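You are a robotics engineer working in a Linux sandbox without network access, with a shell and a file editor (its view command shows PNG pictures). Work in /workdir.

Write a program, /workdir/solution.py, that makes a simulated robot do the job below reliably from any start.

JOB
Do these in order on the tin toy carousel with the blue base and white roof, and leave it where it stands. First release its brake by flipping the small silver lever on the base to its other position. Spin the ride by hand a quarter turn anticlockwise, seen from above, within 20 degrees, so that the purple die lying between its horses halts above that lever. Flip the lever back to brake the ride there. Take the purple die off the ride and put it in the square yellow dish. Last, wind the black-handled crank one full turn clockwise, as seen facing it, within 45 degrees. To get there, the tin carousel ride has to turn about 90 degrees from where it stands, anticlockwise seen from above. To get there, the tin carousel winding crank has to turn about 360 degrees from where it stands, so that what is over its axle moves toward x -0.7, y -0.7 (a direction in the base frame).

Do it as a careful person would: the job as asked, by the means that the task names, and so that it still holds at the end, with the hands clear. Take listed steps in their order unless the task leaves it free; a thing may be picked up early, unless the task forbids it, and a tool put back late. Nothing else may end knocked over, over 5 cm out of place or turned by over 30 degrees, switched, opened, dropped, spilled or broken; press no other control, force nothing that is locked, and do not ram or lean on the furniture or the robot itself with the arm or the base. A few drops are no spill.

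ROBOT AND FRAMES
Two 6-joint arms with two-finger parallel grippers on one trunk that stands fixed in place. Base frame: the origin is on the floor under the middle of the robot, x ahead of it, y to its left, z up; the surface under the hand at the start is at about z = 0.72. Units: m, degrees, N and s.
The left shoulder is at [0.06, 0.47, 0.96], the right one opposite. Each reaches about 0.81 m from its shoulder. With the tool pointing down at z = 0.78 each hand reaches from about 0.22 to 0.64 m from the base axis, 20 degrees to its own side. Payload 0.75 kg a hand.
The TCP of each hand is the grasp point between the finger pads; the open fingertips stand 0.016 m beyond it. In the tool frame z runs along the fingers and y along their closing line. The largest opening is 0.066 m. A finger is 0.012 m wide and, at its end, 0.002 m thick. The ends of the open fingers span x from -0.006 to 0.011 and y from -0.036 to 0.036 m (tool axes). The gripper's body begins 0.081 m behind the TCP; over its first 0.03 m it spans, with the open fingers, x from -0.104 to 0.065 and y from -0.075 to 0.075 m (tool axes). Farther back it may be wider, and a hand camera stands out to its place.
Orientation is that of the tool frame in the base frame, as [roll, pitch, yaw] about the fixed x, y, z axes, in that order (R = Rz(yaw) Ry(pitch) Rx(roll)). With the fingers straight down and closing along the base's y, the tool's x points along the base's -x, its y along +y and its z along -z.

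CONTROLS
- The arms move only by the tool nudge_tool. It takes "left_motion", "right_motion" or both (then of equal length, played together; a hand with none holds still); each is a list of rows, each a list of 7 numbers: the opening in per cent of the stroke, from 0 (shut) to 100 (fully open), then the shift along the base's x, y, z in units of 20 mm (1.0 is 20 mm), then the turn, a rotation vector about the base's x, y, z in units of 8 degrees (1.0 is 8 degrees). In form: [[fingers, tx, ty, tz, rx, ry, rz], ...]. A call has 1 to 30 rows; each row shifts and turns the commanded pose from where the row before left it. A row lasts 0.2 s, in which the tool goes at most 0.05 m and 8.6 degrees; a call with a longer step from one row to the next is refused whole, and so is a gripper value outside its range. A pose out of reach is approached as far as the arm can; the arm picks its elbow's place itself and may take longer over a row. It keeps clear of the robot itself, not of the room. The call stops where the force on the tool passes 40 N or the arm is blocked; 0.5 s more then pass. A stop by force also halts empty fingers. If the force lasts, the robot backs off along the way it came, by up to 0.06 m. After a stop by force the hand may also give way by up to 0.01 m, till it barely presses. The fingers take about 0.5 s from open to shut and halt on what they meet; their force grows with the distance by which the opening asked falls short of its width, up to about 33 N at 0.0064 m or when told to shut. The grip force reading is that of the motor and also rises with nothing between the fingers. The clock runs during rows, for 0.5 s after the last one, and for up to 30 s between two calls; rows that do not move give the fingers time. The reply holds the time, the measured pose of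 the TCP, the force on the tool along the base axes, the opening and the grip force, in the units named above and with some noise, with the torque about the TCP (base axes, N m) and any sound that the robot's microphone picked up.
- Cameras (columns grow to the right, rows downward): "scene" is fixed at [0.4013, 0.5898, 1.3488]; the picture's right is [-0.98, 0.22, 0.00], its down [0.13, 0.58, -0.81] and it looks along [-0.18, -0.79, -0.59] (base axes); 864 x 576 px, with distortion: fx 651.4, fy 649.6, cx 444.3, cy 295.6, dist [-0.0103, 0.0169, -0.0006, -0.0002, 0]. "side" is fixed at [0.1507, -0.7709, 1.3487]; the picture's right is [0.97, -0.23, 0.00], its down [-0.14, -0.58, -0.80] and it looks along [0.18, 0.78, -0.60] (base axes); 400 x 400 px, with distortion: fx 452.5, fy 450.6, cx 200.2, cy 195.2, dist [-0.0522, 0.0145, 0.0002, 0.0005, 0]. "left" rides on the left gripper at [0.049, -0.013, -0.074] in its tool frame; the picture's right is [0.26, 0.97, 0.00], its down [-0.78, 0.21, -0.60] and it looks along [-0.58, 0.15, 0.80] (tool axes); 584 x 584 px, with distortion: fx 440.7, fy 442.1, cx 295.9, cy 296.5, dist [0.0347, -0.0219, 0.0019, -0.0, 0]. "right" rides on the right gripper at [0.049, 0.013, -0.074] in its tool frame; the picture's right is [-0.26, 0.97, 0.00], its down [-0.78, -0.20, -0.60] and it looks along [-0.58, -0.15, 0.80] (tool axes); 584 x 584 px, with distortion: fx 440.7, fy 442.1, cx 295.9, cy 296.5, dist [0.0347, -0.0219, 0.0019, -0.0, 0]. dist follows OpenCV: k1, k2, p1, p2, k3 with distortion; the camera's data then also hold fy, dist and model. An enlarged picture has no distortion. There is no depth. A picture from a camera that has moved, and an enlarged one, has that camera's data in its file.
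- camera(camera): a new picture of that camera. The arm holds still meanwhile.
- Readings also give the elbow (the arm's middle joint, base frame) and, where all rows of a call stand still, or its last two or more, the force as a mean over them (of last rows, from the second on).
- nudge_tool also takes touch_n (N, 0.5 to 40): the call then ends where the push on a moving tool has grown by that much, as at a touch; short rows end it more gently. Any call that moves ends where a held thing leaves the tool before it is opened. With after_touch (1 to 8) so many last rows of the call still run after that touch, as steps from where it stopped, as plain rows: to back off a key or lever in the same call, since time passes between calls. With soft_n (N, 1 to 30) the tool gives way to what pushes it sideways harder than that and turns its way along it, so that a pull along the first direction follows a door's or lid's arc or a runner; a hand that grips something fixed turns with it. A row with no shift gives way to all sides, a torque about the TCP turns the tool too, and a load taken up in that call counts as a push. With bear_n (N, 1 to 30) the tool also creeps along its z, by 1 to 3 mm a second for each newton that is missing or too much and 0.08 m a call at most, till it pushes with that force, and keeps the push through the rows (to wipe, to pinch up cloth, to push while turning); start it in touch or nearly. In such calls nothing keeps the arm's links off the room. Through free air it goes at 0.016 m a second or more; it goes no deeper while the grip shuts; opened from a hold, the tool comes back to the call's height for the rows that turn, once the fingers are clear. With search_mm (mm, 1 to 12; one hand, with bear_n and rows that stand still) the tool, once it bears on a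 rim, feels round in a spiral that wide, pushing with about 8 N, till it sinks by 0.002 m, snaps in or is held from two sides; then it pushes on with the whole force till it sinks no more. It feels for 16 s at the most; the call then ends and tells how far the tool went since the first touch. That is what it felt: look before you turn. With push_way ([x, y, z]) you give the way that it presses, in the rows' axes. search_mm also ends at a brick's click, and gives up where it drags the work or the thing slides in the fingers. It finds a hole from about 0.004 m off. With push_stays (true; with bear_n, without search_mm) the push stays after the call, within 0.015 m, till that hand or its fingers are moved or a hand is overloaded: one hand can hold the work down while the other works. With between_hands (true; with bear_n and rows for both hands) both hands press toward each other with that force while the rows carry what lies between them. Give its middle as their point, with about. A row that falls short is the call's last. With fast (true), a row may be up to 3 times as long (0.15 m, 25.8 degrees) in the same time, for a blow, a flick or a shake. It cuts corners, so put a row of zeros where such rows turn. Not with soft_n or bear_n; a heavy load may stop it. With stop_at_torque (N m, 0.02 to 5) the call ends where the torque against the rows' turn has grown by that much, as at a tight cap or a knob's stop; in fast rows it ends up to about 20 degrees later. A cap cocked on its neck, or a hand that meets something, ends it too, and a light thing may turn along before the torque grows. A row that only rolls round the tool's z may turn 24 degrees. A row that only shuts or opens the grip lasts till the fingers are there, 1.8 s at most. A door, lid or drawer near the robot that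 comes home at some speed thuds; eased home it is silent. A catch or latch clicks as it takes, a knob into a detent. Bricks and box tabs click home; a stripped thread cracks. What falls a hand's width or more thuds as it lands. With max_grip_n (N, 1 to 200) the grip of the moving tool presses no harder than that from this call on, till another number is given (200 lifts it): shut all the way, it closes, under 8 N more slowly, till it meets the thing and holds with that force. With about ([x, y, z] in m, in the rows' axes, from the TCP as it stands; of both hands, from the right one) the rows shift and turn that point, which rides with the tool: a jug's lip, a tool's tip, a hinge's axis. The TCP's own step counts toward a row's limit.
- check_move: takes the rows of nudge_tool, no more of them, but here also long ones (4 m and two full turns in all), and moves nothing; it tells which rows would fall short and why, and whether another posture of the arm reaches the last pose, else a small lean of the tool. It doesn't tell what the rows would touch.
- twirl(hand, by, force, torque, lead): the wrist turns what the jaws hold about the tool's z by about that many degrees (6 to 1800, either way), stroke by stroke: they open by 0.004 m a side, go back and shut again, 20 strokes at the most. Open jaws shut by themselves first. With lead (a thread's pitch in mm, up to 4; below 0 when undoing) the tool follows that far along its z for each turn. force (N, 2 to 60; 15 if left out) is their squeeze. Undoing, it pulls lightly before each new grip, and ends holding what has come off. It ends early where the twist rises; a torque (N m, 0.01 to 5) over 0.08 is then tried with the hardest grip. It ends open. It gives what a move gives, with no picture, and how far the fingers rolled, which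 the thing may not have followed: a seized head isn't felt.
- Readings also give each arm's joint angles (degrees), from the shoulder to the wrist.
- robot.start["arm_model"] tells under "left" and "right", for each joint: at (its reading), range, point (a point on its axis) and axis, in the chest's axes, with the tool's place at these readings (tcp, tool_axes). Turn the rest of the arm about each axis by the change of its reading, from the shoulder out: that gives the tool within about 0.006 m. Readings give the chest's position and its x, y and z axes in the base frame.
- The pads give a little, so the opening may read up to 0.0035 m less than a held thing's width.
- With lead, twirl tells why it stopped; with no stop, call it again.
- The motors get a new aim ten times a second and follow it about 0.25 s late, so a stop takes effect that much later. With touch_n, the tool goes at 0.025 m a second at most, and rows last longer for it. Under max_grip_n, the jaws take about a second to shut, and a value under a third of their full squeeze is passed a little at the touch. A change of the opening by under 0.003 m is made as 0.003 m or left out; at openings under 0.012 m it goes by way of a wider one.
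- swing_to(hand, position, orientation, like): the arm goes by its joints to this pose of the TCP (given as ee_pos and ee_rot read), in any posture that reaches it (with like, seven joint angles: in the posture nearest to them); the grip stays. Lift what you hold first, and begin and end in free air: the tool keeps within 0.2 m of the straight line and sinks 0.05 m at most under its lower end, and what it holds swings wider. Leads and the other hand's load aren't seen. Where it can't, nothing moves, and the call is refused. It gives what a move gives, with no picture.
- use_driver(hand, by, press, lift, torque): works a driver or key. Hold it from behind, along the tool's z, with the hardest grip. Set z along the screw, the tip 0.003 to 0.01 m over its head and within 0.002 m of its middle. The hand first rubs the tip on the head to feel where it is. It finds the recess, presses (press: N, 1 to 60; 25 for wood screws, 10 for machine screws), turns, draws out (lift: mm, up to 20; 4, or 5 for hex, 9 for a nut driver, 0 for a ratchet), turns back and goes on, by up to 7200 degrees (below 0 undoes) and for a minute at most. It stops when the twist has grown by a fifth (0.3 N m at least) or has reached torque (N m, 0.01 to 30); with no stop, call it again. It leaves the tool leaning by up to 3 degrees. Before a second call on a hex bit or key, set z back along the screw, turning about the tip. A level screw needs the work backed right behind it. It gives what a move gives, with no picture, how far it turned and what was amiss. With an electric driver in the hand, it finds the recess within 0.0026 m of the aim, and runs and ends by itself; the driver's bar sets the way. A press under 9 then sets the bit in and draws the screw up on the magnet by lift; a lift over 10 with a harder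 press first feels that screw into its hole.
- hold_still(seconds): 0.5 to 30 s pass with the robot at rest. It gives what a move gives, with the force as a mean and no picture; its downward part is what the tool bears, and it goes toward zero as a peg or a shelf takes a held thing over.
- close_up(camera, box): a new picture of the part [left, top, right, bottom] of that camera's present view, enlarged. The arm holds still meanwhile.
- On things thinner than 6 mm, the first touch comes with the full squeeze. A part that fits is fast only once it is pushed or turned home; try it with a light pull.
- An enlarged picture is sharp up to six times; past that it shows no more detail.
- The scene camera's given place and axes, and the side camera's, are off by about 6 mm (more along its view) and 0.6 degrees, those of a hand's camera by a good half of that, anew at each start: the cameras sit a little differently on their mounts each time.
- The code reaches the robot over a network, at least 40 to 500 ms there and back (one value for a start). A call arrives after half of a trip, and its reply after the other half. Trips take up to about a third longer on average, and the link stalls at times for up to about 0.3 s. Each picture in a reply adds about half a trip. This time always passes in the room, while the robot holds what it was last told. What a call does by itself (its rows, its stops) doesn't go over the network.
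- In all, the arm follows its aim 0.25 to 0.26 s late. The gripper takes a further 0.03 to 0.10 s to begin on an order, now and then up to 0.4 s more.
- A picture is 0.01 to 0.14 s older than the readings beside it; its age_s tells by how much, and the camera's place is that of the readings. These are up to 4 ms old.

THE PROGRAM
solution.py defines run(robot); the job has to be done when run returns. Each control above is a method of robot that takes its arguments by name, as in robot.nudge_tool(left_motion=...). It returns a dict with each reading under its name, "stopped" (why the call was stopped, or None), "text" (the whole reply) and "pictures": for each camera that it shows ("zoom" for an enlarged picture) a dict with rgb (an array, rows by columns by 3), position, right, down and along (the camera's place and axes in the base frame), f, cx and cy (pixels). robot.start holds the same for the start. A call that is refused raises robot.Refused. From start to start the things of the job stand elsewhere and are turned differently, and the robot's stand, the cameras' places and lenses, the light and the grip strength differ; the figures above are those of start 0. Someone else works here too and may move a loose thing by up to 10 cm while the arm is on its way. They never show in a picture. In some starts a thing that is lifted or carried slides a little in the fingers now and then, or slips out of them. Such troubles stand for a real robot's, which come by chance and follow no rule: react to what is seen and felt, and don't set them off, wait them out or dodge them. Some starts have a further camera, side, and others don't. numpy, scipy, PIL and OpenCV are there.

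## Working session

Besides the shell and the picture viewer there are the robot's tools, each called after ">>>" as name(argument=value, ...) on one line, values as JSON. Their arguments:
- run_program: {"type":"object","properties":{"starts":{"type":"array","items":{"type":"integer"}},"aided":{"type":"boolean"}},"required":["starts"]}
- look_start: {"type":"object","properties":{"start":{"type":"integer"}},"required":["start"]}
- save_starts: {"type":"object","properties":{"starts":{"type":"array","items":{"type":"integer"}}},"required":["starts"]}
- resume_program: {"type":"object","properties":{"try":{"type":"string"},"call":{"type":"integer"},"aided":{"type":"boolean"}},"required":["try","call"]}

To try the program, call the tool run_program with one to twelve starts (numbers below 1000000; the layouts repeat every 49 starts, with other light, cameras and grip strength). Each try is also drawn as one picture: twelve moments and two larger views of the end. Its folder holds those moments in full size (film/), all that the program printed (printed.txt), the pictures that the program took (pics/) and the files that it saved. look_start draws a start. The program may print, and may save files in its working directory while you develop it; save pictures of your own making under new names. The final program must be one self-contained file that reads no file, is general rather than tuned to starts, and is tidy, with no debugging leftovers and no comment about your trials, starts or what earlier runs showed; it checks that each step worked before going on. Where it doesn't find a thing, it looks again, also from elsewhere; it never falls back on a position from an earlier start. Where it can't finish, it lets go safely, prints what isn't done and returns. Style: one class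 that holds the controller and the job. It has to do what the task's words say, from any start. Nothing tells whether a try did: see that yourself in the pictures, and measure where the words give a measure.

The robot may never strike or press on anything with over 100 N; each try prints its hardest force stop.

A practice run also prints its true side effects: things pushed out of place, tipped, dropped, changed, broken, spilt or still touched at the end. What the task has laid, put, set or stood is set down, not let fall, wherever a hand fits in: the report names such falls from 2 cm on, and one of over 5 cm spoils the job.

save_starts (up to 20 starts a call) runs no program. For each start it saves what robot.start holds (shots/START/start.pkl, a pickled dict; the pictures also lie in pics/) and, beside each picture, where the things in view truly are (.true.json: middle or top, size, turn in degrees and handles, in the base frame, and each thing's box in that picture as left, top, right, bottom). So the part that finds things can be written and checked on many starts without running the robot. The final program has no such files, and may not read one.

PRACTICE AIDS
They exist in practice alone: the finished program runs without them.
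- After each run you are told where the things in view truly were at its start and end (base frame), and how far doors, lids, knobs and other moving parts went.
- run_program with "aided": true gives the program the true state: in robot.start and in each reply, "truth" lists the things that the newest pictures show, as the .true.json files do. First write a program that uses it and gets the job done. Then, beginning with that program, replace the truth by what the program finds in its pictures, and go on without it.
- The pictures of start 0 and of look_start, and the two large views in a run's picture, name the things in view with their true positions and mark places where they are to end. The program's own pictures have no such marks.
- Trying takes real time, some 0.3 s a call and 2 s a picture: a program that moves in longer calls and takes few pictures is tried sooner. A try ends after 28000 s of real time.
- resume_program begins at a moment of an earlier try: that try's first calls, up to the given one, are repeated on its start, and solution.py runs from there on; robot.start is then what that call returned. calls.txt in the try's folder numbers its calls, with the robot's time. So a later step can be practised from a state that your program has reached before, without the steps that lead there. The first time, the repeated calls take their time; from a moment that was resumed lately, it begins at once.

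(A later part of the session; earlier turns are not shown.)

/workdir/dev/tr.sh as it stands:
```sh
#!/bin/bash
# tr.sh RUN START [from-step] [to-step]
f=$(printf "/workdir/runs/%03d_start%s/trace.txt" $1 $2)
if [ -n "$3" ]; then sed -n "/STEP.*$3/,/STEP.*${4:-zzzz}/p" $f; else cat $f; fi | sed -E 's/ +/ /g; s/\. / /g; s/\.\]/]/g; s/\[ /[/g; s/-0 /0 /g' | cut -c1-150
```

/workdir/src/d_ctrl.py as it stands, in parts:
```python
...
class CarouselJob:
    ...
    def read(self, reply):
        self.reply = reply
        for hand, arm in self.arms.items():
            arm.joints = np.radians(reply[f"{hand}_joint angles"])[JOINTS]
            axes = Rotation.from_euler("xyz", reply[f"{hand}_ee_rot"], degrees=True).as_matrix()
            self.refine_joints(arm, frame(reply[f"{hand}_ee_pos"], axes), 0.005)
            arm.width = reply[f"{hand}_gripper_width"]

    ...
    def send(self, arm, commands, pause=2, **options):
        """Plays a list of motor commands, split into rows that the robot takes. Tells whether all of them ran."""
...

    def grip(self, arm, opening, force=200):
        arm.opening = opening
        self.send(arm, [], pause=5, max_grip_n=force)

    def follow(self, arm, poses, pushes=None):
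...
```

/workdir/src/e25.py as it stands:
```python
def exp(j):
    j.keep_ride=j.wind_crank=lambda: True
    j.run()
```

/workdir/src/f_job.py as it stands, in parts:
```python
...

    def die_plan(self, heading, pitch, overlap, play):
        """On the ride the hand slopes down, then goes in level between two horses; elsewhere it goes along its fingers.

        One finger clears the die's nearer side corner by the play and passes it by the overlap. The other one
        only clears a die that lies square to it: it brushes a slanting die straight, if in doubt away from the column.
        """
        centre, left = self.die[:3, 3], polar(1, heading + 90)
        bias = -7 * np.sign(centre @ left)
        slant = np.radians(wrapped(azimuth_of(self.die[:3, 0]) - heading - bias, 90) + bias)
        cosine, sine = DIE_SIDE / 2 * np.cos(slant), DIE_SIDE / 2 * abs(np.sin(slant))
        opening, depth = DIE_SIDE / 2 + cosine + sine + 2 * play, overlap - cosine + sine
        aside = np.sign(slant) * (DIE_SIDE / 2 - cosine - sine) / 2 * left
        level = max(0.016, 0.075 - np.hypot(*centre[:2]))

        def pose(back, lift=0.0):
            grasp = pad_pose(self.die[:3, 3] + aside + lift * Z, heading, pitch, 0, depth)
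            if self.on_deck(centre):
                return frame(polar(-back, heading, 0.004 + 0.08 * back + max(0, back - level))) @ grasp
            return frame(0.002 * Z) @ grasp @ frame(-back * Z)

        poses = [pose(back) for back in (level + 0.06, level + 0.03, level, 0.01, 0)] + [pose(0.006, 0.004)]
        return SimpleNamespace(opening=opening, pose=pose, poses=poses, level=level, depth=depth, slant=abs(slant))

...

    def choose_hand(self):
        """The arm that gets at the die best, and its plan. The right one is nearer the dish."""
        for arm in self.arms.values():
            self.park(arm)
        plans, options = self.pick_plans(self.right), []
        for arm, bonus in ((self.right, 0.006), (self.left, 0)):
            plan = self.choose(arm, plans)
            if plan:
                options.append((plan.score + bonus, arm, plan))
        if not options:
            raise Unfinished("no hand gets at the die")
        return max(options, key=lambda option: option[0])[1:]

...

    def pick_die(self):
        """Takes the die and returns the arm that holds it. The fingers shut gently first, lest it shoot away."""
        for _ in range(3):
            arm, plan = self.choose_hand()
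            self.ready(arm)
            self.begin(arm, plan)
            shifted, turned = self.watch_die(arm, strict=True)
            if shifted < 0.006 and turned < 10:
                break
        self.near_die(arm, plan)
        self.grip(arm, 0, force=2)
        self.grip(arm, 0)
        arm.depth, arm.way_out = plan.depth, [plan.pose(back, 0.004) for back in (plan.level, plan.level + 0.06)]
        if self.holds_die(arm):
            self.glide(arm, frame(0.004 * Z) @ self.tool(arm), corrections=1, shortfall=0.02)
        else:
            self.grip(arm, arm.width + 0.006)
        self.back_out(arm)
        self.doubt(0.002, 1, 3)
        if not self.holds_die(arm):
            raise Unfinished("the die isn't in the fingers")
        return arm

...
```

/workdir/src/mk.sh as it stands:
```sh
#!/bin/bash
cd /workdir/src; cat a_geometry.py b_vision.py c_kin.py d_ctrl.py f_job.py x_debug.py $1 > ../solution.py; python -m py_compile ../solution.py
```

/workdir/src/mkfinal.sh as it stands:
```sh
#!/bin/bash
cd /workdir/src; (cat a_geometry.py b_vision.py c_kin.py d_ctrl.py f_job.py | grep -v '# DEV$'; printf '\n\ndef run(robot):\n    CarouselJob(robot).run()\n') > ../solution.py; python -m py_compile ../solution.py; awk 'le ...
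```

```bash
cd /workdir/src; cp f_job.py old/f_job_w10.py; python - <<'E'
s=open('f_job.py').read(); o=open('../bak/f_job.py').read()
def cut(t,a,b): i=t.index(a); return t[i:t.index(b,i)]
s=s.replace(cut(s,'    def die_plan(','    def choose_hand('),cut(o,'    def die_plan(','    def pick_die('))
s=s.replace('"""Takes the die and returns the arm that holds it. The fingers shut gently first, lest it shoot away."""','"""Takes the die and returns the arm that holds it. Plans anew if it lies otherwise than it seemed to."""')
s=s.replace('        self.grip(arm, 0, force=2)\n','')
open('f_job.py','w').write(s)
E
diff ../bak/d_ctrl.py d_ctrl.py; diff ../bak/f_job.py f_job.py | head -120
```

```text
9a10
>     LEAD_SPREAD = np.radians([[0.3, 1.2, 0.4, 0.6, 0.6, 0.6], [0.3, 0.4, 0.5, 0.6, 0.6, 0.6]])
18a20
>         self.gains = dict.fromkeys(robot.start["pictures"], 1)
105c107,108
<         Each motor is led by as much as friction and weight hold it back; free moves refine these leads.
---
>         Each motor is led by as much as friction and weight hold it back. Free moves refine these leads;
>         each longer move first trims them, since a touch on the way inflates them.
106a110,111
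>         if len(poses) > 1:
>             arm.leads = np.clip(arm.leads, self.LEADS - self.LEAD_SPREAD, self.LEADS + self.LEAD_SPREAD)
324c329
<         """Finds from the fingers' outlines where the camera sits on the hand."""
---
>         """Finds from the fingers' outlines where the camera sits on the hand, and from their colour its cast."""
340a346,348
>             mask = silhouette(arm.view, build(result.values)) & (arm.view.maps["dark"] > 0.5)
>             cast = (arm.view.colours[mask].sum(0) + FINGER_TINT) / FINGER_TINT
>             self.gains[arm.hand] = (cast[1] / cast) ** 0.8
343c351
<         view = make_view(self.robot.camera(camera=camera)["pictures"][camera])
---
>         view = make_view(self.robot.camera(camera=camera)["pictures"][camera], self.gains[camera])
359c367
<         zoom = make_view(reply["pictures"]["zoom"])
---
>         zoom = make_view(reply["pictures"]["zoom"], self.gains[view.camera])
212a213,221
>     def ride_views(self):
>         """Pictures of the gaps between the horses: the one at the front, then those at the sides."""
>         yield self.survey(self.right)
>         for arm, azimuth in ((self.right, 270), (self.left, 90)):
>             self.ready(arm)
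>             self.park(arm.other)
>             if self.face(arm, polar(0.05, azimuth, DECK_Z), 0.28, azimuth + np.array([-15, 0, 15]), (28, 36)):
>                 yield self.look(arm, strict=False)
> 
228c237
<             yield self.survey(self.right)
---
>             yield from self.ride_views()
283,284c292,293
<     def pick_die(self):
<         """Takes the die with the hand that gets at it best, and returns that arm. The right one is nearer the dish."""
---
>     def choose_hand(self):
>         """The arm that gets at the die best, and its plan. The right one is nearer the dish."""
294,296c303,334
<         _, arm, plan = max(options, key=lambda option: option[0])
<         self.ready(arm)
<         self.begin(arm, plan)
---
>         return max(options, key=lambda option: option[0])[1:]
> 
>     def watch_die(self, arm, strict):
>         """Looks at the die from close by, and returns by how much that has shifted and turned its known pose."""
>         self.doubt(ride=1.5)
>         view = self.look(arm, strict) if self.on_deck(self.die[:3, 3]) else self.take_view(arm.hand)
>         known, seen = self.die, self.spot_die(view, self.die)
>         if seen is None and (strict or not self.shows_die(view, known)):
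>             raise Unfinished("the die isn't where it was")
>         self.die = known if seen is None else seen
>         change = inverse(known) @ self.die
>         return np.linalg.norm(change[:3, 3]), abs(wrapped(azimuth_of(change[:3, 0]), 90))
> 
>     def near_die(self, arm, plan):
>         """Leads the fingers around the die, aiming anew at each stop. The horses may halt the last stretch early."""
>         arm.way_out = [plan.poses[0]]
>         for back, tolerance in ((max(plan.level, 0.04), 0.003), (0.016, 0.0015)):
>             self.glide(arm, plan.pose(back), tolerance, 0.006)
>             arm.way_out = [plan.pose(plan.level), plan.poses[0]]
>             if self.watch_die(arm, strict=False)[0] > 0.012:
>                 raise Unfinished("the die has moved")
>         self.glide(arm, plan.pose(0), spacing=0.004, corrections=1, shortfall=0.01)
> 
>     def pick_die(self):
>         """Takes the die and returns the arm that holds it. Plans anew if it lies otherwise than it seemed to."""
>         for _ in range(3):
>             arm, plan = self.choose_hand()
>             self.ready(arm)
>             self.begin(arm, plan)
>             shifted, turned = self.watch_die(arm, strict=True)
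>             if shifted < 0.006 and turned < 10:
>                 break
303c341
<             self.grip(arm, plan.opening)
---
>             self.grip(arm, arm.width + 0.006)
310,327d347
<     def near_die(self, arm, plan):
<         """Leads the fingers around the die, aiming anew at each stop. The horses may halt the last stretch early."""
<         planned = self.die
<         arm.way_out = [plan.poses[0]]
<         for stop, (back, tolerance) in enumerate(((max(plan.level, 0.04), 0.003), (0.016, 0.0015), (0, 0.002))):
<             self.doubt(ride=1.5)
<             view = self.look(arm, strict=stop == 0) if self.on_deck(planned[:3, 3]) else self.take_view(arm.hand)
<             die = self.spot_die(view, self.die)
<             gone = die is None and (stop == 0 or not self.shows_die(view, self.die))
<             self.die = self.die if die is None else die
<             if gone or np.linalg.norm((self.die - planned)[:3, 3]) > 0.015:
<                 raise Unfinished("the die isn't where it was")
<             if back > 0:
<                 self.glide(arm, plan.pose(back), tolerance, 0.006)
<                 arm.way_out = [plan.pose(plan.level), plan.poses[0]]
<             else:
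<                 self.glide(arm, plan.pose(0), tolerance, 0.004, corrections=1, shortfall=0.01)
< 
405c425
<         distances, plans, start, opening = self.surroundings(arm, CRANK), [], self.crank, 0.032
---
>         distances, plans, start = self.surroundings(arm, CRANK), [], self.crank
415c435,436
<             body, tips = self.hand_room(distances, poses, opening)
---
>             body, tips = self.hand_room(distances, poses, 0.032)
>             opening = 0.032 + 2 * np.clip(tips - 0.006, 0, 0.004)
```

```bash
cd /workdir/src; grep -n "force=" f_job.py d_ctrl.py; python - <<'E'
s=open('d_ctrl.py').read()
s=s.replace('''    def grip(self, arm, opening, force=200):
        arm.opening = opening
        self.send(arm, [], pause=5, max_grip_n=force)
''','''    def grip(self, arm, opening):
        arm.opening = opening
        self.send(arm, [], pause=5, max_grip_n=200)
''')
open('d_ctrl.py','w').write(s)
E
./mk.sh e25.py
```

```text
d_ctrl.py:100:    def grip(self, arm, opening, force=200):
```

>>> run_program(starts=[311,360,409,507,605,654], aided=true)

```text
start 311: the program ran to its end; ended at 257 s after 155 calls; force stops 0; side effects: none; picture: runs/064_start311/film.png
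truly, at the start (base frame, m): tin carousel brake lever middle [0.38, 0.051, 0.763], turned to -0.0 degrees (shut 0.0, open 50.0); tin carousel ride middle [0.52, 0.05, 0.95], turned to 0.0 degrees (shut 0.0, open 360.0); game die middle [0.51, 0.074, 0.843], turned -145.0 degrees; finished badge dish middle [0.387, -0.341, 0.732], turned 43.0 degrees; tin carousel winding crank middle [0.404, 0.166, 0.744], turned to -0.0 degrees (shut 0.0, open 360.0); tin carousel middle [0.52, 0.05, 0.773], turned -135.0 degrees
truly, at the end (base frame, m): tin carousel brake lever middle [0.38, 0.051, 0.763], turned to -0.0 degrees (shut 0.0, open 50.0); tin carousel ride middle [0.52, 0.05, 0.95], turned to 88.6 degrees (shut 0.0, open 360.0); game die middle [0.386, -0.341, 0.733], turned -74.0 degrees; finished badge dish middle [0.387, -0.341, 0.732], turned 43.0 degrees; tin carousel winding crank middle [0.404, 0.166, 0.744], turned to -0.0 degrees (shut 0.0, open 360.0); toy truck middle [0.33, -0.51, 0.733], turned -140.0 degrees; toy robot middle [0.36, -0.67, 0.786], turned -90.0 degrees; soft dusting brush middle [0.48, -0.57, 0.74], turned -90.0 degrees
truly, parts that move: tin carousel brake lever turns from 0 (shut) to 50 (open) degrees: -0 at the start, -0 to 50 on the way, -0 at the end; tin carousel ride turns from 0 (shut) to 360 (open) degrees: 0 at the start, -1.8 to 93.8 on the way, 88.6 at the end; tin carousel winding crank turns from 0 (shut) to 360 (open) degrees: -0 at the start, -0 to -0 on the way, -0 at the end
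The job is done.
cpu 35

start 360: the program ran to its end; ended at 318 s after 163 calls; force stops 0; side effects: none; picture: runs/064_start360/film.png
truly, at the start (base frame, m): tin carousel brake lever middle [0.38, 0.051, 0.763], turned to -0.0 degrees (shut 0.0, open 50.0); tin carousel ride middle [0.52, 0.05, 0.95], turned to -0.0 degrees (shut 0.0, open 360.0); game die middle [0.51, 0.074, 0.843], turned -145.0 degrees; finished badge dish middle [0.387, -0.341, 0.732], turned 43.0 degrees; tin carousel winding crank middle [0.404, 0.166, 0.744], turned to 0.0 degrees (shut 0.0, open 360.0); tin carousel middle [0.52, 0.05, 0.773], turned -135.0 degrees
truly, at the end (base frame, m): tin carousel brake lever middle [0.381, 0.052, 0.763], turned to -0.0 degrees (shut 0.0, open 50.0); tin carousel ride middle [0.521, 0.051, 0.95], turned to 89.5 degrees (shut 0.0, open 360.0); game die middle [0.388, -0.339, 0.733], turned -61.0 degrees; finished badge dish middle [0.387, -0.341, 0.732], turned 43.0 degrees; tin carousel winding crank middle [0.405, 0.166, 0.744], turned to 0.0 degrees (shut 0.0, open 360.0); toy truck middle [0.33, -0.51, 0.733], turned -140.0 degrees; toy robot middle [0.36, -0.67, 0.786], turned -90.0 degrees; soft dusting brush middle [0.48, -0.57, 0.74], turned -90.0 degrees
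truly, parts that move: tin carousel brake lever turns from 0 (shut) to 50 (open) degrees: -0 at the start, -0 to 50 on the way, -0 at the end; tin carousel ride turns from 0 (shut) to 360 (open) degrees: -0 at the start, -1.9 to 94.5 on the way, 89.5 at the end; tin carousel winding crank turns from 0 (shut) to 360 (open) degrees: 0 at the start, 0 to 0 on the way, 0 at the end
The job is done.
cpu 40

start 409: the program ran to its end; ended at 256 s after 161 calls; force stops 0; side effects: none; picture: runs/064_start409/film.png
truly, at the start (base frame, m): tin carousel brake lever middle [0.38, 0.051, 0.763], turned to -0.0 degrees (shut 0.0, open 50.0); tin carousel ride middle [0.52, 0.05, 0.95], turned to 0.0 degrees (shut 0.0, open 360.0); game die middle [0.51, 0.074, 0.843], turned -145.0 degrees; finished badge dish middle [0.387, -0.341, 0.732], turned 43.0 degrees; tin carousel winding crank middle [0.404, 0.166, 0.744], turned to -0.0 degrees (shut 0.0, open 360.0); tin carousel middle [0.52, 0.05, 0.773], turned -135.0 degrees
truly, at the end (base frame, m): tin carousel brake lever middle [0.38, 0.051, 0.763], turned to -0.0 degrees (shut 0.0, open 50.0); tin carousel ride middle [0.52, 0.05, 0.95], turned to 90.9 degrees (shut 0.0, open 360.0); game die middle [0.386, -0.34, 0.733], turned -38.0 degrees; finished badge dish middle [0.387, -0.341, 0.732], turned 43.0 degrees; tin carousel winding crank middle [0.404, 0.166, 0.744], turned to 0.0 degrees (shut 0.0, open 360.0); toy truck middle [0.33, -0.51, 0.733], turned -140.0 degrees; toy robot middle [0.36, -0.67, 0.786], turned -90.0 degrees; soft dusting brush middle [0.48, -0.57, 0.74], turned -90.0 degrees
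truly, parts that move: tin carousel brake lever turns from 0 (shut) to 50 (open) degrees: -0 at the start, -0 to 50 on the way, -0 at the end; tin carousel ride turns from 0 (shut) to 360 (open) degrees: 0 at the start, -1.6 to 95.6 on the way, 90.9 at the end; tin carousel winding crank turns from 0 (shut) to 360 (open) degrees: -0 at the start, -0 to -0 on the way, 0 at the end
The job is done.
cpu 38

start 507: the program ran to its end; ended at 288 s after 155 calls; force stops 0; side effects: none; picture: runs/064_start507/film.png
truly, at the start (base frame, m): tin carousel brake lever middle [0.38, 0.051, 0.763], turned to -0.0 degrees (shut 0.0, open 50.0); tin carousel ride middle [0.52, 0.05, 0.95], turned to 0.0 degrees (shut 0.0, open 360.0); game die middle [0.51, 0.074, 0.843], turned -145.0 degrees; finished badge dish middle [0.387, -0.341, 0.732], turned 43.0 degrees; tin carousel winding crank middle [0.404, 0.166, 0.744], turned to -0.0 degrees (shut 0.0, open 360.0); tin carousel middle [0.52, 0.05, 0.773], turned -135.0 degrees
truly, at the end (base frame, m): tin carousel brake lever middle [0.38, 0.052, 0.763], turned to -0.0 degrees (shut 0.0, open 50.0); tin carousel ride middle [0.52, 0.051, 0.95], turned to 87.6 degrees (shut 0.0, open 360.0); game die middle [0.386, -0.34, 0.733], turned -74.0 degrees; finished badge dish middle [0.387, -0.341, 0.732], turned 43.0 degrees; tin carousel winding crank middle [0.404, 0.167, 0.744], turned to -0.0 degrees (shut 0.0, open 360.0); toy truck middle [0.33, -0.51, 0.733], turned -140.0 degrees; toy robot middle [0.36, -0.67, 0.786], turned -90.0 degrees; soft dusting brush middle [0.48, -0.57, 0.74], turned -90.0 degrees
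truly, parts that move: tin carousel brake lever turns from 0 (shut) to 50 (open) degrees: -0 at the start, -0 to 50 on the way, -0 at the end; tin carousel ride turns from 0 (shut) to 360 (open) degrees: 0 at the start, -1 to 93.6 on the way, 87.6 at the end; tin carousel winding crank turns from 0 (shut) to 360 (open) degrees: -0 at the start, -0 to -0 on the way, -0 at the end
The job is done.
cpu 35

start 605: the program ran to its end; ended at 278 s after 159 calls; force stops 0; side effects: none; picture: runs/064_start605/film.png
truly, at the start (base frame, m): tin carousel brake lever middle [0.38, 0.051, 0.763], turned to -0.0 degrees (shut 0.0, open 50.0); tin carousel ride middle [0.52, 0.05, 0.95], turned to 0.0 degrees (shut 0.0, open 360.0); game die middle [0.51, 0.074, 0.843], turned -145.0 degrees; finished badge dish middle [0.387, -0.341, 0.732], turned 43.0 degrees; tin carousel winding crank middle [0.404, 0.166, 0.744], turned to -0.0 degrees (shut 0.0, open 360.0); tin carousel middle [0.52, 0.05, 0.773], turned -135.0 degrees
truly, at the end (base frame, m): tin carousel brake lever middle [0.381, 0.052, 0.763], turned to -0.0 degrees (shut 0.0, open 50.0); tin carousel ride middle [0.521, 0.051, 0.95], turned to 91.5 degrees (shut 0.0, open 360.0); game die middle [0.388, -0.343, 0.733], turned -108.0 degrees; finished badge dish middle [0.387, -0.341, 0.732], turned 43.0 degrees; tin carousel winding crank middle [0.405, 0.167, 0.744], turned to 0.0 degrees (shut 0.0, open 360.0); toy truck middle [0.33, -0.51, 0.733], turned -140.0 degrees; toy robot middle [0.36, -0.67, 0.786], turned -90.0 degrees; soft dusting brush middle [0.48, -0.57, 0.74], turned -90.0 degrees
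truly, parts that move: tin carousel brake lever turns from 0 (shut) to 50 (open) degrees: -0 at the start, -0 to 50 on the way, -0 at the end; tin carousel ride turns from 0 (shut) to 360 (open) degrees: 0 at the start, -1.3 to 95.3 on the way, 91.5 at the end; tin carousel winding crank turns from 0 (shut) to 360 (open) degrees: -0 at the start, -0 to -0 on the way, 0 at the end
The job is done.
cpu 35

start 654: the program ran to its end; ended at 400 s after 243 calls; force stops 0; side effects: none; picture: runs/064_start654/film.png
truly, at the start (base frame, m): tin carousel brake lever middle [0.38, 0.051, 0.763], turned to -0.0 degrees (shut 0.0, open 50.0); tin carousel ride middle [0.52, 0.05, 0.95], turned to 0.0 degrees (shut 0.0, open 360.0); game die middle [0.51, 0.074, 0.843], turned -145.0 degrees; finished badge dish middle [0.387, -0.341, 0.732], turned 43.0 degrees; tin carousel winding crank middle [0.404, 0.166, 0.744], turned to -0.0 degrees (shut 0.0, open 360.0); tin carousel middle [0.52, 0.05, 0.773], turned -135.0 degrees
truly, at the end (base frame, m): tin carousel brake lever middle [0.393, 0.062, 0.763], turned to -0.0 degrees (shut 0.0, open 50.0); tin carousel ride middle [0.533, 0.063, 0.95], turned to 83.1 degrees (shut 0.0, open 360.0); game die middle [0.385, -0.342, 0.733], turned -179.0 degrees; finished badge dish middle [0.387, -0.341, 0.732], turned 43.0 degrees; tin carousel winding crank middle [0.414, 0.177, 0.744], turned to 0.0 degrees (shut 0.0, open 360.0); toy truck middle [0.33, -0.51, 0.733], turned -140.0 degrees; toy robot middle [0.36, -0.67, 0.786], turned -90.0 degrees; soft dusting brush middle [0.48, -0.57, 0.74], turned -90.0 degrees
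truly, parts that move: tin carousel brake lever turns from 0 (shut) to 50 (open) degrees: -0 at the start, -0 to 50 on the way, -0 at the end; tin carousel ride turns from 0 (shut) to 360 (open) degrees: 0 at the start, -1.3 to 101.6 on the way, 83.1 at the end; tin carousel winding crank turns from 0 (shut) to 360 (open) degrees: -0 at the start, -0 to -0 on the way, 0 at the end
Setback in putting the die in the dish: the die isn't in the fingers
Setback in putting the die in the dish: the die isn't in the fingers
The job is done.
cpu 67
```

```bash
cd /workdir/dev; python t96.py 64 17; ./tr.sh 64 654 putting | grep -E "glide|grip|SETB|plan . [0-9]+ \S+ \[-?[0-9]" | head -50
```

```text
17 064_start311 l w 26.4 (-24,-10 y35 r89) (-22,-12 y35 r94) (-20,-11 y35 r93) -> 24.0 
17 064_start360 l w 26.2 (-24,-9 y35 r90) (-22,-11 y35 r93) (-22,-9 y35 r92) -> 23.6 
17 064_start409 l w 26.9 (-24,-10 y35 r89) (-23,-12 y40 r95) (-18,-18 y74 r94) -> 17.0 
17 064_start507 l w 26.6 (-25,-9 y35 r89) (-23,-12 y36 r94) (-21,-10 y36 r93) -> 23.7 
17 064_start605 l w 26.9 (-24,-10 y35 r90) (-23,-12 y40 r94) (-22,-11 y41 r95) -> 23.8 
17 064_start654 l w 26.2 (-24,-10 y34 r88) (-22,-13 y35 r93) (-8,-22 y63 r102) -> 0.0 
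 plan l 14 0.0s [-9.9736 19 4 2 6.1768 -2.5154] merit -26.6 score -28.8 q [70 27 110 -99 56 -45]
 grip 100 l F [1 -1 -8] w 27.0 g 0
 glide 105 108 l err [0.1 -0.8 -2.3] F [-1 4 -4] w 27.0 g 0 | T lev 0 ride 88.5 crank 0 c [0.52, 0.05] y 0
 glide 109 111 l err [0.2 -0.8 -1.1] F [9 -14 -9] w 27.0 g 0 | T lev 0 ride 88.5 crank 0 c [0.52, 0.05] y 0
 glide 112 114 l err [-3.6 -3 -1 ] F [-13 13 7] w 26.2 g 0 | T lev 0 ride 92.9 crank 0 c [0.52, 0.05] y 0
 grip 115 l F [-9 14 7] w 0.0 g 18
 grip 116 l F [-6 9 4] w 6.0 g 0
SETBACK 118 <run_path>.Unfinished: the die isn't in the fingers
 plan r 3 0.0s [96.8422 19 8 3.5 -0.0304 -5.8938] merit -121.9 score -129.0 q [22 47 71 79 68 67]
 grip 129 r F [12 4 8] w 26.5 g 0
 plan r 1 0.0s [96.59 19 4 2 -0.4282 -5.7737] merit -119.4 score -126.3 q [22 47 72 80 68 66]
 grip 137 r F [12 4 6] w 26.5 g 0
 glide 141 142 r err [0.5 -0.9 -2.6] F [-18 -12 7] w 26.5 g 0 | T lev 0 ride 87.0 crank 0 c [0.525, 0.051] y 0
 glide 143 147 r err [1.8 -2.6 -1.5] F [-15 -13 -6] w 25.3 g 0 | T lev 0 ride 89.3 crank 0 c [0.525, 0.052] y 0
 glide 148 150 r err [8.9 -7.8 -0.6] F [28 8 -9] w 24.7 g 0 | T lev 0 ride 92.3 crank 0 c [0.524, 0.058] y 1
 grip 151 r F [10 6 -8] w 0.0 g 20
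 grip 152 r F [1 0 -6] w 6.0 g 0
SETBACK 154 <run_path>.Unfinished: the die isn't in the fingers
 grip 155 r F [22 10 -8] w 66.0 g 0
 plan l 13 0.0s [-18.3144 19 4 2 5.4961 -3.3242] merit -37.7 score -40.0 q [64 21 122 -116 49 -36]
 grip 165 l F [1 -1 -10] w 66.0 g 0
 grip 170 l F [3 -4 3] w 27.0 g 0
 plan l 7 0.0s [-22.2249 19 4 2 2.5289 -3.8374] merit -48.3 score -50.7 q [62 19 125 -122 47 -32]
 grip 179 l F [2 -1 -8] w 27.0 g 0
 glide 183 184 l err [0.8 2.7 -0.1] F [-9 11 7] w 27.0 g 0 | T lev 0 ride 78.8 crank 0 c [0.528, 0.065] y 1
 glide 185 188 l err [-0.2 0.7 -0.8] F [-6 9 7] w 27.0 g 0 | T lev 0 ride 77.3 crank 0 c [0.528, 0.065] y 1
 glide 189 191 l err [-1.9 -2.3 -0.5] F [-19 17 8] w 26.4 g 0 | T lev 0 ride 82.1 crank 0 c [0.53, 0.063] y 1
 grip 192 l F [-14 11 8] w 17.3 g 25
 glide 192 194 l err [-0.7 -2.6 1.2] F [-1 0 -9] w 17.0 g 25 | T lev 0 ride 87.7 crank 0 c [0.533, 0.063] y 1
 grip 200 l F [-4 10 6] w 33.0 g 0
 plan r 57 0.0s [-43.354 80 13 9 45.3405 5.8452] merit 2.3 score 0.5 q [54 34 89 -12 59 -77]
 plan l 57 0.1s [-43.354 50 13 9 12.8238 3.4363] merit 1.2 score -7.3 q [69 47 78 -44 24 -117]
 grip 210 r F [2 -1 -9] w 36.0 g 0
 glide 213 214 r err [-1 1.7 2 ] F [-5 -8 5] w 36.0 g 0 | T lev 0 ride 83.1 crank 0 c [0.533, 0.063] y 1
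 glide 215 217 r err [-0.7 0.7 -0.7] F [-11 -13 5] w 36.0 g 0 | T lev 0 ride 83.1 crank 0 c [0.533, 0.063] y 1
 glide 218 219 r err [-1.3 1 0.2] F [-10 -10 6] w 36.0 g 0 | T lev 0 ride 83.1 crank 0 c [0.533, 0.063] y 1
 grip 220 r F [-3 -2 8] w 16.8 g 25
 glide 220 222 r err [0.1 0.6 0.2] F [2 4 5] w 16.8 g 25 | T lev 0 ride 83.1 crank 0 c [0.533, 0.063] y 1
 grip 236 r F [0 0 5] w 33.0 g 0
```

```bash
cd /workdir/src; ./mkfinal.sh; cp ../solution.py ../bak/final_v3.py; cat b_vision.py; sed -n 1,106p c_kin.py; python -m pyflakes ../solution.py 2>&1 | head; grep -n -i -E "start ?[0-9]|trial|debug|DEV|open\(|pickle|truth" ../solution.py
```

```text
1557 ../solution.py
# ---------------------------------------------------------------- pictures

def make_view(picture, gains=1):
    """A picture without distortion and colour cast, with one map for each colour that an outline can have."""
    focal, centre = np.array([picture["f"], picture.get("fy", picture["f"])]), np.array([picture["cx"], picture["cy"]])
    matrix = np.r_[np.c_[np.diag(focal), centre], [Z]]
    rgb = np.ascontiguousarray(picture["rgb"])
    if "dist" in picture:
        lookup = cv2.initUndistortRectifyMap(matrix, np.array(picture["dist"], float), None, matrix,
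                                             rgb.shape[1::-1], cv2.CV_32FC1)
        rgb = cv2.remap(rgb, *lookup, cv2.INTER_LINEAR, borderMode=cv2.BORDER_REPLICATE)
    smooth = cv2.GaussianBlur(np.float32(rgb * gains).clip(0, 255), (0, 0), 0.8)
    r, g, b = cv2.split(smooth)
    top, low = smooth.max(2) + 15, smooth.min(2)

    def ramp(value, start, end):
        return np.clip((value - start) / (end - start), 0, 1)

    maps = {"red": ramp((r - np.maximum(g, b)) / top, 0.15, 0.5),
            "yellow": ramp((np.minimum(r, g) - b) / top, 0.15, 0.5),
            "blue": ramp(np.minimum(b - r, 2.5 * (b - g)) / top, 0.1, 0.45),
            "purple": ramp(np.minimum(1.8 * (r - g) + 0.7 * (b - g), b - g) / top, 0.03, 0.25),
            "brown": ramp((r - g) / top, -0.12, 0.1),
            "white": ramp(2 * low - top, 0, 120),
            "pale": np.log(low + 20),
            "dark": ramp(np.log(top / np.quantile(top, 0.25)) + 2.5 * (top - 15 - low) / top, 0.9, 0.1)}
    maps.update({f"not {colour}": 1 - maps[colour] for colour in ("red", "yellow", "blue")})
    axes = Rotation.from_matrix(np.c_[picture["right"], picture["down"], picture["along"]]).as_matrix()
    pose = frame(picture["position"], axes)
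    return SimpleNamespace(colours=smooth, maps=maps, given_pose=pose, pose=pose, covers=[],
                           rgb=rgb,  # DEV
                           focal=focal, centre=centre, size=np.array(rgb.shape[1::-1]))


def project(view, points):
    """Pixels of points in the camera's frame."""
    return points[..., :2] / np.maximum(points[..., 2:], 1e-4) * view.focal + view.centre


def sample(image, pixels):
    return map_coordinates(image, [pixels[..., 1], pixels[..., 0]], order=1, mode="nearest")


def hidden(points, hulls):
    """Which points in the camera's frame lie behind one of the hulls."""
    result = np.zeros(len(points), bool)
    end = 1 - 0.003 / np.linalg.norm(points, axis=1)
    for hull in hulls:
        slope = points @ hull.equations[:, :3].T
        crossing = -hull.equations[:, 3] / np.where(slope == 0, 1e-12, slope)
        result |= np.where(slope < 0, crossing, 0).max(1) < np.minimum(np.where(slope > 0, crossing, 1).min(1), end)
    return result


def outlines(view, solids, spacing=7):
    """Visible outline points of each coloured solid (camera frame), some pixels apart, with outward normals."""
    hulls = [ConvexHull(corners) for _, corners in solids + view.covers]
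    for index, (colour, corners) in enumerate(solids):
        if colour is None:
            continue
        hull = hulls[index]
        front = hull.equations[:, 3] > 0
        face, side = np.nonzero(front[:, None] & ~front[hull.neighbors])
        first, second = hull.simplices[face, (side + 1) % 3], hull.simplices[face, (side + 2) % 3]
        length = np.linalg.norm(project(view, corners[first]) - project(view, corners[second]), axis=1)
        counts = np.clip(np.round(length / spacing), 1, 30).astype(int)
        share = np.concatenate([[]] + [(np.arange(n) + 0.5) / n for n in counts])
        mix = np.zeros((len(share), len(corners)))
        first, second = np.repeat(first, counts), np.repeat(second, counts)
        mix[np.arange(len(share)), first], mix[np.arange(len(share)), second] = 1 - share, share
        points = mix @ corners
        pixels = project(view, points)
        seen = (points[:, 2] > 0.02) & (pixels > 5).all(1) & (pixels < view.size - 6).all(1)
        seen &= ~hidden(points, hulls[:index] + hulls[index + 1:])
        if seen.any():
            planes = np.cross(corners[first[seen]], corners[second[seen]])
            normals = planes[:, :2] * -np.sign(planes @ corners.mean(0))[:, None]
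            yield SimpleNamespace(index=index, colour=colour, mix=mix[seen], points=points[seen], pixels=pixels[seen],
                                  normals=normals / np.linalg.norm(normals, axis=1, keepdims=True))


def find_edges(view, solids, reach):
    """The outlines, each point with the pixel where its colour ends, looked for within reach pixels."""
    edges = list(outlines(view, solids))
    steps = np.arange(-reach - 4.0, reach + 5)
    for edge in edges:
        profile = sample(view.maps[edge.colour], edge.pixels[:, None] + steps[:, None] * edge.normals[:, None])
        windows = np.lib.stride_tricks.sliding_window_view(profile, 9, axis=1)
        contrast = windows[..., :4].mean(2) - windows[..., 5:].mean(2)
        best = np.argmax(contrast * (1 - 0.3 * np.abs(steps[4:-4]) / reach), 1)
        rows = np.arange(len(best))
        window = windows[rows, best]
        inner, outer = window[:, :2].mean(1, keepdims=True), window[:, -2:].mean(1, keepdims=True)
        shift = steps[4:-4][best] - 4.5 + np.clip((window - outer) / np.maximum(inner - outer, 1e-3), 0, 1).sum(1)
        edge.pixels, edge.found = edge.pixels + shift[:, None] * edge.normals, contrast[rows, best] > 0.35
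    return edges


def fit(view, build, guess, prior, covariance, reaches):
    """Fits the values of build(values), a list of solids in the camera's frame, to the picture's edges."""
    def misses(values):
        solids = build(values)
        return np.concatenate([[]] + [((project(view, e.mix @ solids[e.index][1]) - e.pixels) * e.normals).sum(1)
                                      for e in edges])

    values, belief = np.array(guess, float), np.linalg.inv(covariance)
    for reach in reaches:
        edges = find_edges(view, build(values), reach)
        found = np.concatenate([[]] + [edge.found for edge in edges])
        depths = np.concatenate([[]] + [edge.points[:, 2] for edge in edges])
        slack = np.maximum(1, 0.6 + 0.0004 * view.focal[0] / depths)
        scale = np.maximum(slack, reach / 5)
        miss = misses(values)
        slopes = np.array([(misses(values + step) - miss) / 1e-5 for step in 1e-5 * np.eye(len(values))]).T
        for _ in range(5):
            weights = found / (9 * (scale ** 2 + miss ** 2))
            information = slopes.T @ (slopes * weights[:, None])
            values -= np.linalg.solve(information + belief, slopes.T @ (weights * miss) + belief @ (values - prior))
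            miss = misses(values)
    hits = found * (np.abs(miss) < 2 * slack)
    return SimpleNamespace(values=values, information=information, points=len(hits), hits=hits.sum(),
                           match=hits.sum() / max(1, len(hits)))


def shift_scores(view, solids, shifts, gap, spacing=14):
    """How well the outlines meet their colours' edges, to gap pixels, for each shift (camera frame)."""
    total, count, blurred = np.zeros(len(shifts)), 0, {}
    for edge in outlines(view, solids, spacing):
        if edge.colour not in blurred:
            blurred[edge.colour] = cv2.GaussianBlur(view.maps[edge.colour], (0, 0), gap / 2)
        pixels = project(view, edge.points + shifts[:, None])
        inner, outer = (sample(blurred[edge.colour], pixels + side * gap * edge.normals) for side in (-1, 1))
        total += (inner - outer).clip(-0.3, 0.8).sum(1)
        count += len(edge.points)
    return total / max(count, 8)


def scan(view, build, values, gap=3):
    """The outline's score for each of the values; build(value) gives solids in the frame of the view's pose."""
    return np.array([shift_scores(view, placed(inverse(view.pose), build(value)), np.zeros((1, 3)), gap, 5)[0]
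                     for value in values])


def in_sight(view, points, solids=()):
    """Which of the points the picture shows, in front of the solids."""
    points = apply(inverse(view.pose), points)
    hulls = [ConvexHull(corners) for _, corners in placed(inverse(view.pose), solids) + view.covers]
    pixels = project(view, points)
    return (points[:, 2] > 0.02) & (pixels > 3).all(1) & (pixels < view.size - 4).all(1) & ~hidden(points, hulls)


def colour_at(view, colour, points, solids=()):
    """How much of the colour those of the points have that are in sight."""
    return sample(view.maps[colour], project(view, apply(inverse(view.pose), points[in_sight(view, points, solids)])))


def silhouette(view, solids):
    """Which pixels are covered by solids in the camera's frame."""
    mask = np.zeros(view.size[::-1], np.uint8)
    for _, corners in solids:
        if corners[:, 2].min() > 0.005:
            cv2.fillConvexPoly(mask, cv2.convexHull(np.int32(project(view, corners))), 1)
    return mask > 0


def patches(view, colour, gap, screens):
    """The convex outlines of the largest patches of a colour, bridging gaps and leaving out the screens."""
    mask = cv2.medianBlur(np.uint8(view.maps[colour] > 0.5), 3)
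    mask[silhouette(view, placed(inverse(view.pose), screens))] = 0
    mask = cv2.morphologyEx(mask, cv2.MORPH_CLOSE, np.ones((gap // 2 * 2 + 1,) * 2, np.uint8))
    found = [cv2.convexHull(line) for line in cv2.findContours(mask, cv2.RETR_LIST, cv2.CHAIN_APPROX_SIMPLE)[0]]
    return sorted(found, key=cv2.contourArea, reverse=True)[:30]


def spot(view, colour, corners, height, allowed, screens=(), least_share=0.25):
    """The pose of a square thing that lies flat at that height and at an allowed place, or None.

    How far a patch of its colour extends in each direction is compared with how far its corners would.
    """
    ways = np.array([polar(1, azimuth)[:2] for azimuth in range(0, 360, 10)])
    gap = int(np.clip(0.002 * view.focal[0] / (view.pose[2, 3] - height), 3, 15))

    def pose(values):
        return frame((*values[:2], height)) @ turn(Z, 1000 * values[2])

    def image(values):
        return project(view, apply(inverse(view.pose) @ pose(values), corners))

    def misses(values, seen=True):
        return ((image(values) @ ways.T).max(0) - extent) / tolerance * seen

    best, best_score = None, 0.0
    for patch in patches(view, colour, gap, screens):
        ray = view.pose[:3, :3] @ np.r_[(patch[:, 0].mean(0) - view.centre) / view.focal, 1]
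        depth = (height + corners[:, 2].mean() - view.pose[2, 3]) / min(ray[2], -1e-3)
        guess = np.r_[(view.pose[:3, 3] + depth * ray)[:2], 0]
        area = cv2.contourArea(cv2.convexHull(np.float32(image(guess))))
        if depth < 0.03 or not allowed(pose(guess)[:3, 3]) or not least_share < cv2.contourArea(patch) / area < 1.5:
            continue
        extent, tolerance = (patch[:, 0] @ ways.T).max(0) + 0.8, 0.7 + 0.025 * np.sqrt(area)
        for yaw in (0, 0.022, 0.045, 0.067):
            values, seen = guess + (0, 0, yaw), True
            for _ in range(2):
                values = least_squares(misses, values, loss="cauchy", x_scale=0.01, args=(seen,), max_nfev=25).x
                seen = in_sight(view, apply(pose(values), corners), screens)[(image(values) @ ways.T).argmax(0)]
            miss = misses(values)
            score = np.sum(seen / (1 + miss ** 2)) / (0.5 * len(ways) + 0.5 * seen.sum())
            if miss.min() > -3 and score > max(best_score, 0.35):
                best, best_score = pose(values), score
    view.score = best_score  # DEV
    return best
# ---------------------------------------------------------------- kinematics

def make_arm(start, hand):
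    model = start["arm_model"][hand]
    chest = frame(start["chest position"], Rotation.from_matrix(np.array(start["chest axes"]).T).as_matrix())
    axes = np.array(model["axis"])[JOINTS] @ chest[:3, :3].T
    axes /= np.linalg.norm(axes, axis=1, keepdims=True)
    tool = chest @ frame(model["tcp"], Rotation.from_matrix(np.array(model["tool_axes"]).T).as_matrix())
    return SimpleNamespace(hand=hand, zero=np.radians(model["at"])[JOINTS], limits=np.radians(model["range"])[JOINTS],
                           points=apply(chest, np.array(model["point"])[JOINTS]), axes=axes, tool=tool,
                           cross=np.array([np.cross(np.eye(3), axis) for axis in axes]))


def chain(arm, joints):
    """The tool's pose, and a point on each joint's axis and that axis."""
    angles = (joints - arm.zero)[:, None, None]
    turns = np.eye(3) + np.sin(angles) * arm.cross + (1 - np.cos(angles)) * (arm.cross @ arm.cross)
    rotation, shift, points, axes = np.eye(3), np.zeros(3), [], []
    for point, axis, joint_turn in zip(arm.points, arm.axes, turns):
        points.append(rotation @ point + shift)
        axes.append(rotation @ axis)
        rotation = rotation @ joint_turn
        shift = points[-1] - rotation @ point
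    return frame(shift, rotation) @ arm.tool, np.array(points), np.array(axes)


def forward(arm, joints):
    return chain(arm, joints)[0]


def solve(arm, pose, seed):
    """The joints near the seed that give the pose, or None."""
    joints, weights = np.array(seed, float), np.repeat([1, 0.2], 3)
    for _ in range(40):
        tool, points, axes = chain(arm, joints)
        error = step_between(tool, pose) * weights
        if np.linalg.norm(error) < 2e-5:
            inside = (joints > arm.limits[:, 0] + 0.02).all() and (joints < arm.limits[:, 1] - 0.02).all()
            return joints if inside else None
        slopes = np.c_[np.cross(axes, tool[:3, 3] - points), axes].T * weights[:, None]
        step = slopes.T @ np.linalg.solve(slopes @ slopes.T + 1e-6 * np.eye(6), error)
        joints += step * min(1, 0.3 / np.abs(step).max())
    return None


def straight(start, end, spacing=0.01):
    """Poses along the straight line from start (left out) to end."""
    step = step_between(start, end)
    count = int(max(np.linalg.norm(step[:3]), 0.2 * np.linalg.norm(step[3:])) / spacing) + 1
    return [displaced(start, step * k / count) for k in range(1, count + 1)]


def around(start, end, berth, haste):
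    """Poses from start (left out) to end that keep the berth from the z axis and, with haste, sink early."""
    poses = straight(start, end, 0.015)
    for pose, share in zip(poses, np.linspace(0, 1, len(poses) + 1)[1:]):
        radius = np.hypot(*pose[:2, 3])
        least = min(berth, np.hypot(*start[:2, 3]) + 0.3 * share, np.hypot(*end[:2, 3]) + 0.3 * (1 - share))
        pose[:2, 3] *= max(1, least / radius)
        pose[2, 3] = end[2, 3] + (start[2, 3] - end[2, 3]) * (1 - share) ** haste
    return poses


def track(arm, poses, joints):
    """Joints that follow the poses from the given ones on without a jump, or None."""
    path = [joints]
    for pose in poses:
        path.append(solve(arm, pose, path[-1]))
        if path[-1] is None or np.abs(path[-1] - path[-2]).max() > 0.35:
            return None
    return path[1:]


def postures(arm, pose):
    """The sets of joints, elbow up, that give the pose: one for each way of bending the wrist."""
    wrist = apply(pose @ inverse(arm.tool), arm.points[4])
    joints = np.array([np.radians(azimuth_of(wrist - arm.points[1])) * arm.axes[0, 2], 0.3, 1.7, 0, 0, 0])
    for _ in range(8):
        _, points, axes = chain(arm, joints)
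        slopes = np.cross(axes[:3], points[4] - points[:3]).T
        joints[:3] += np.linalg.lstsq(slopes, wrist - points[4], rcond=None)[0].clip(-0.5, 0.5)
    if np.linalg.norm(wrist - points[4]) > 0.002:
        return []
    bend = np.arccos(np.clip(forward(arm, joints)[:3, 2] @ pose[:3, 2], -1, 1))
    found = []
    for way in (1, -1):
        seed = np.r_[joints[:3], 0, way * bend, 0]
        for joint, tool_axis in ((3, 2), (5, 0)):
            tool, _, axes = chain(arm, seed)
            seed[joint] = signed_angle(tool[:3, tool_axis], pose[:3, tool_axis], axes[joint])
        found.append(solve(arm, pose, seed))
    return [joints for joints in found if joints is not None]


def signed_angle(first, second, axis):
    return np.arctan2(np.cross(first, second) @ axis, first @ second - (first @ axis) * (second @ axis))


# ---------------------------------------------------------------- clearance

def shell(low, high, spacing=0.012):
    """Points on the faces of a box."""
    points = grid(*[np.linspace(a, b, int((b - a) / spacing) + 2) for a, b in zip(low, high)])
    return points[(np.isclose(points, low) | np.isclose(points, high)).any(1)]
python3.13: No module named pyflakes
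```

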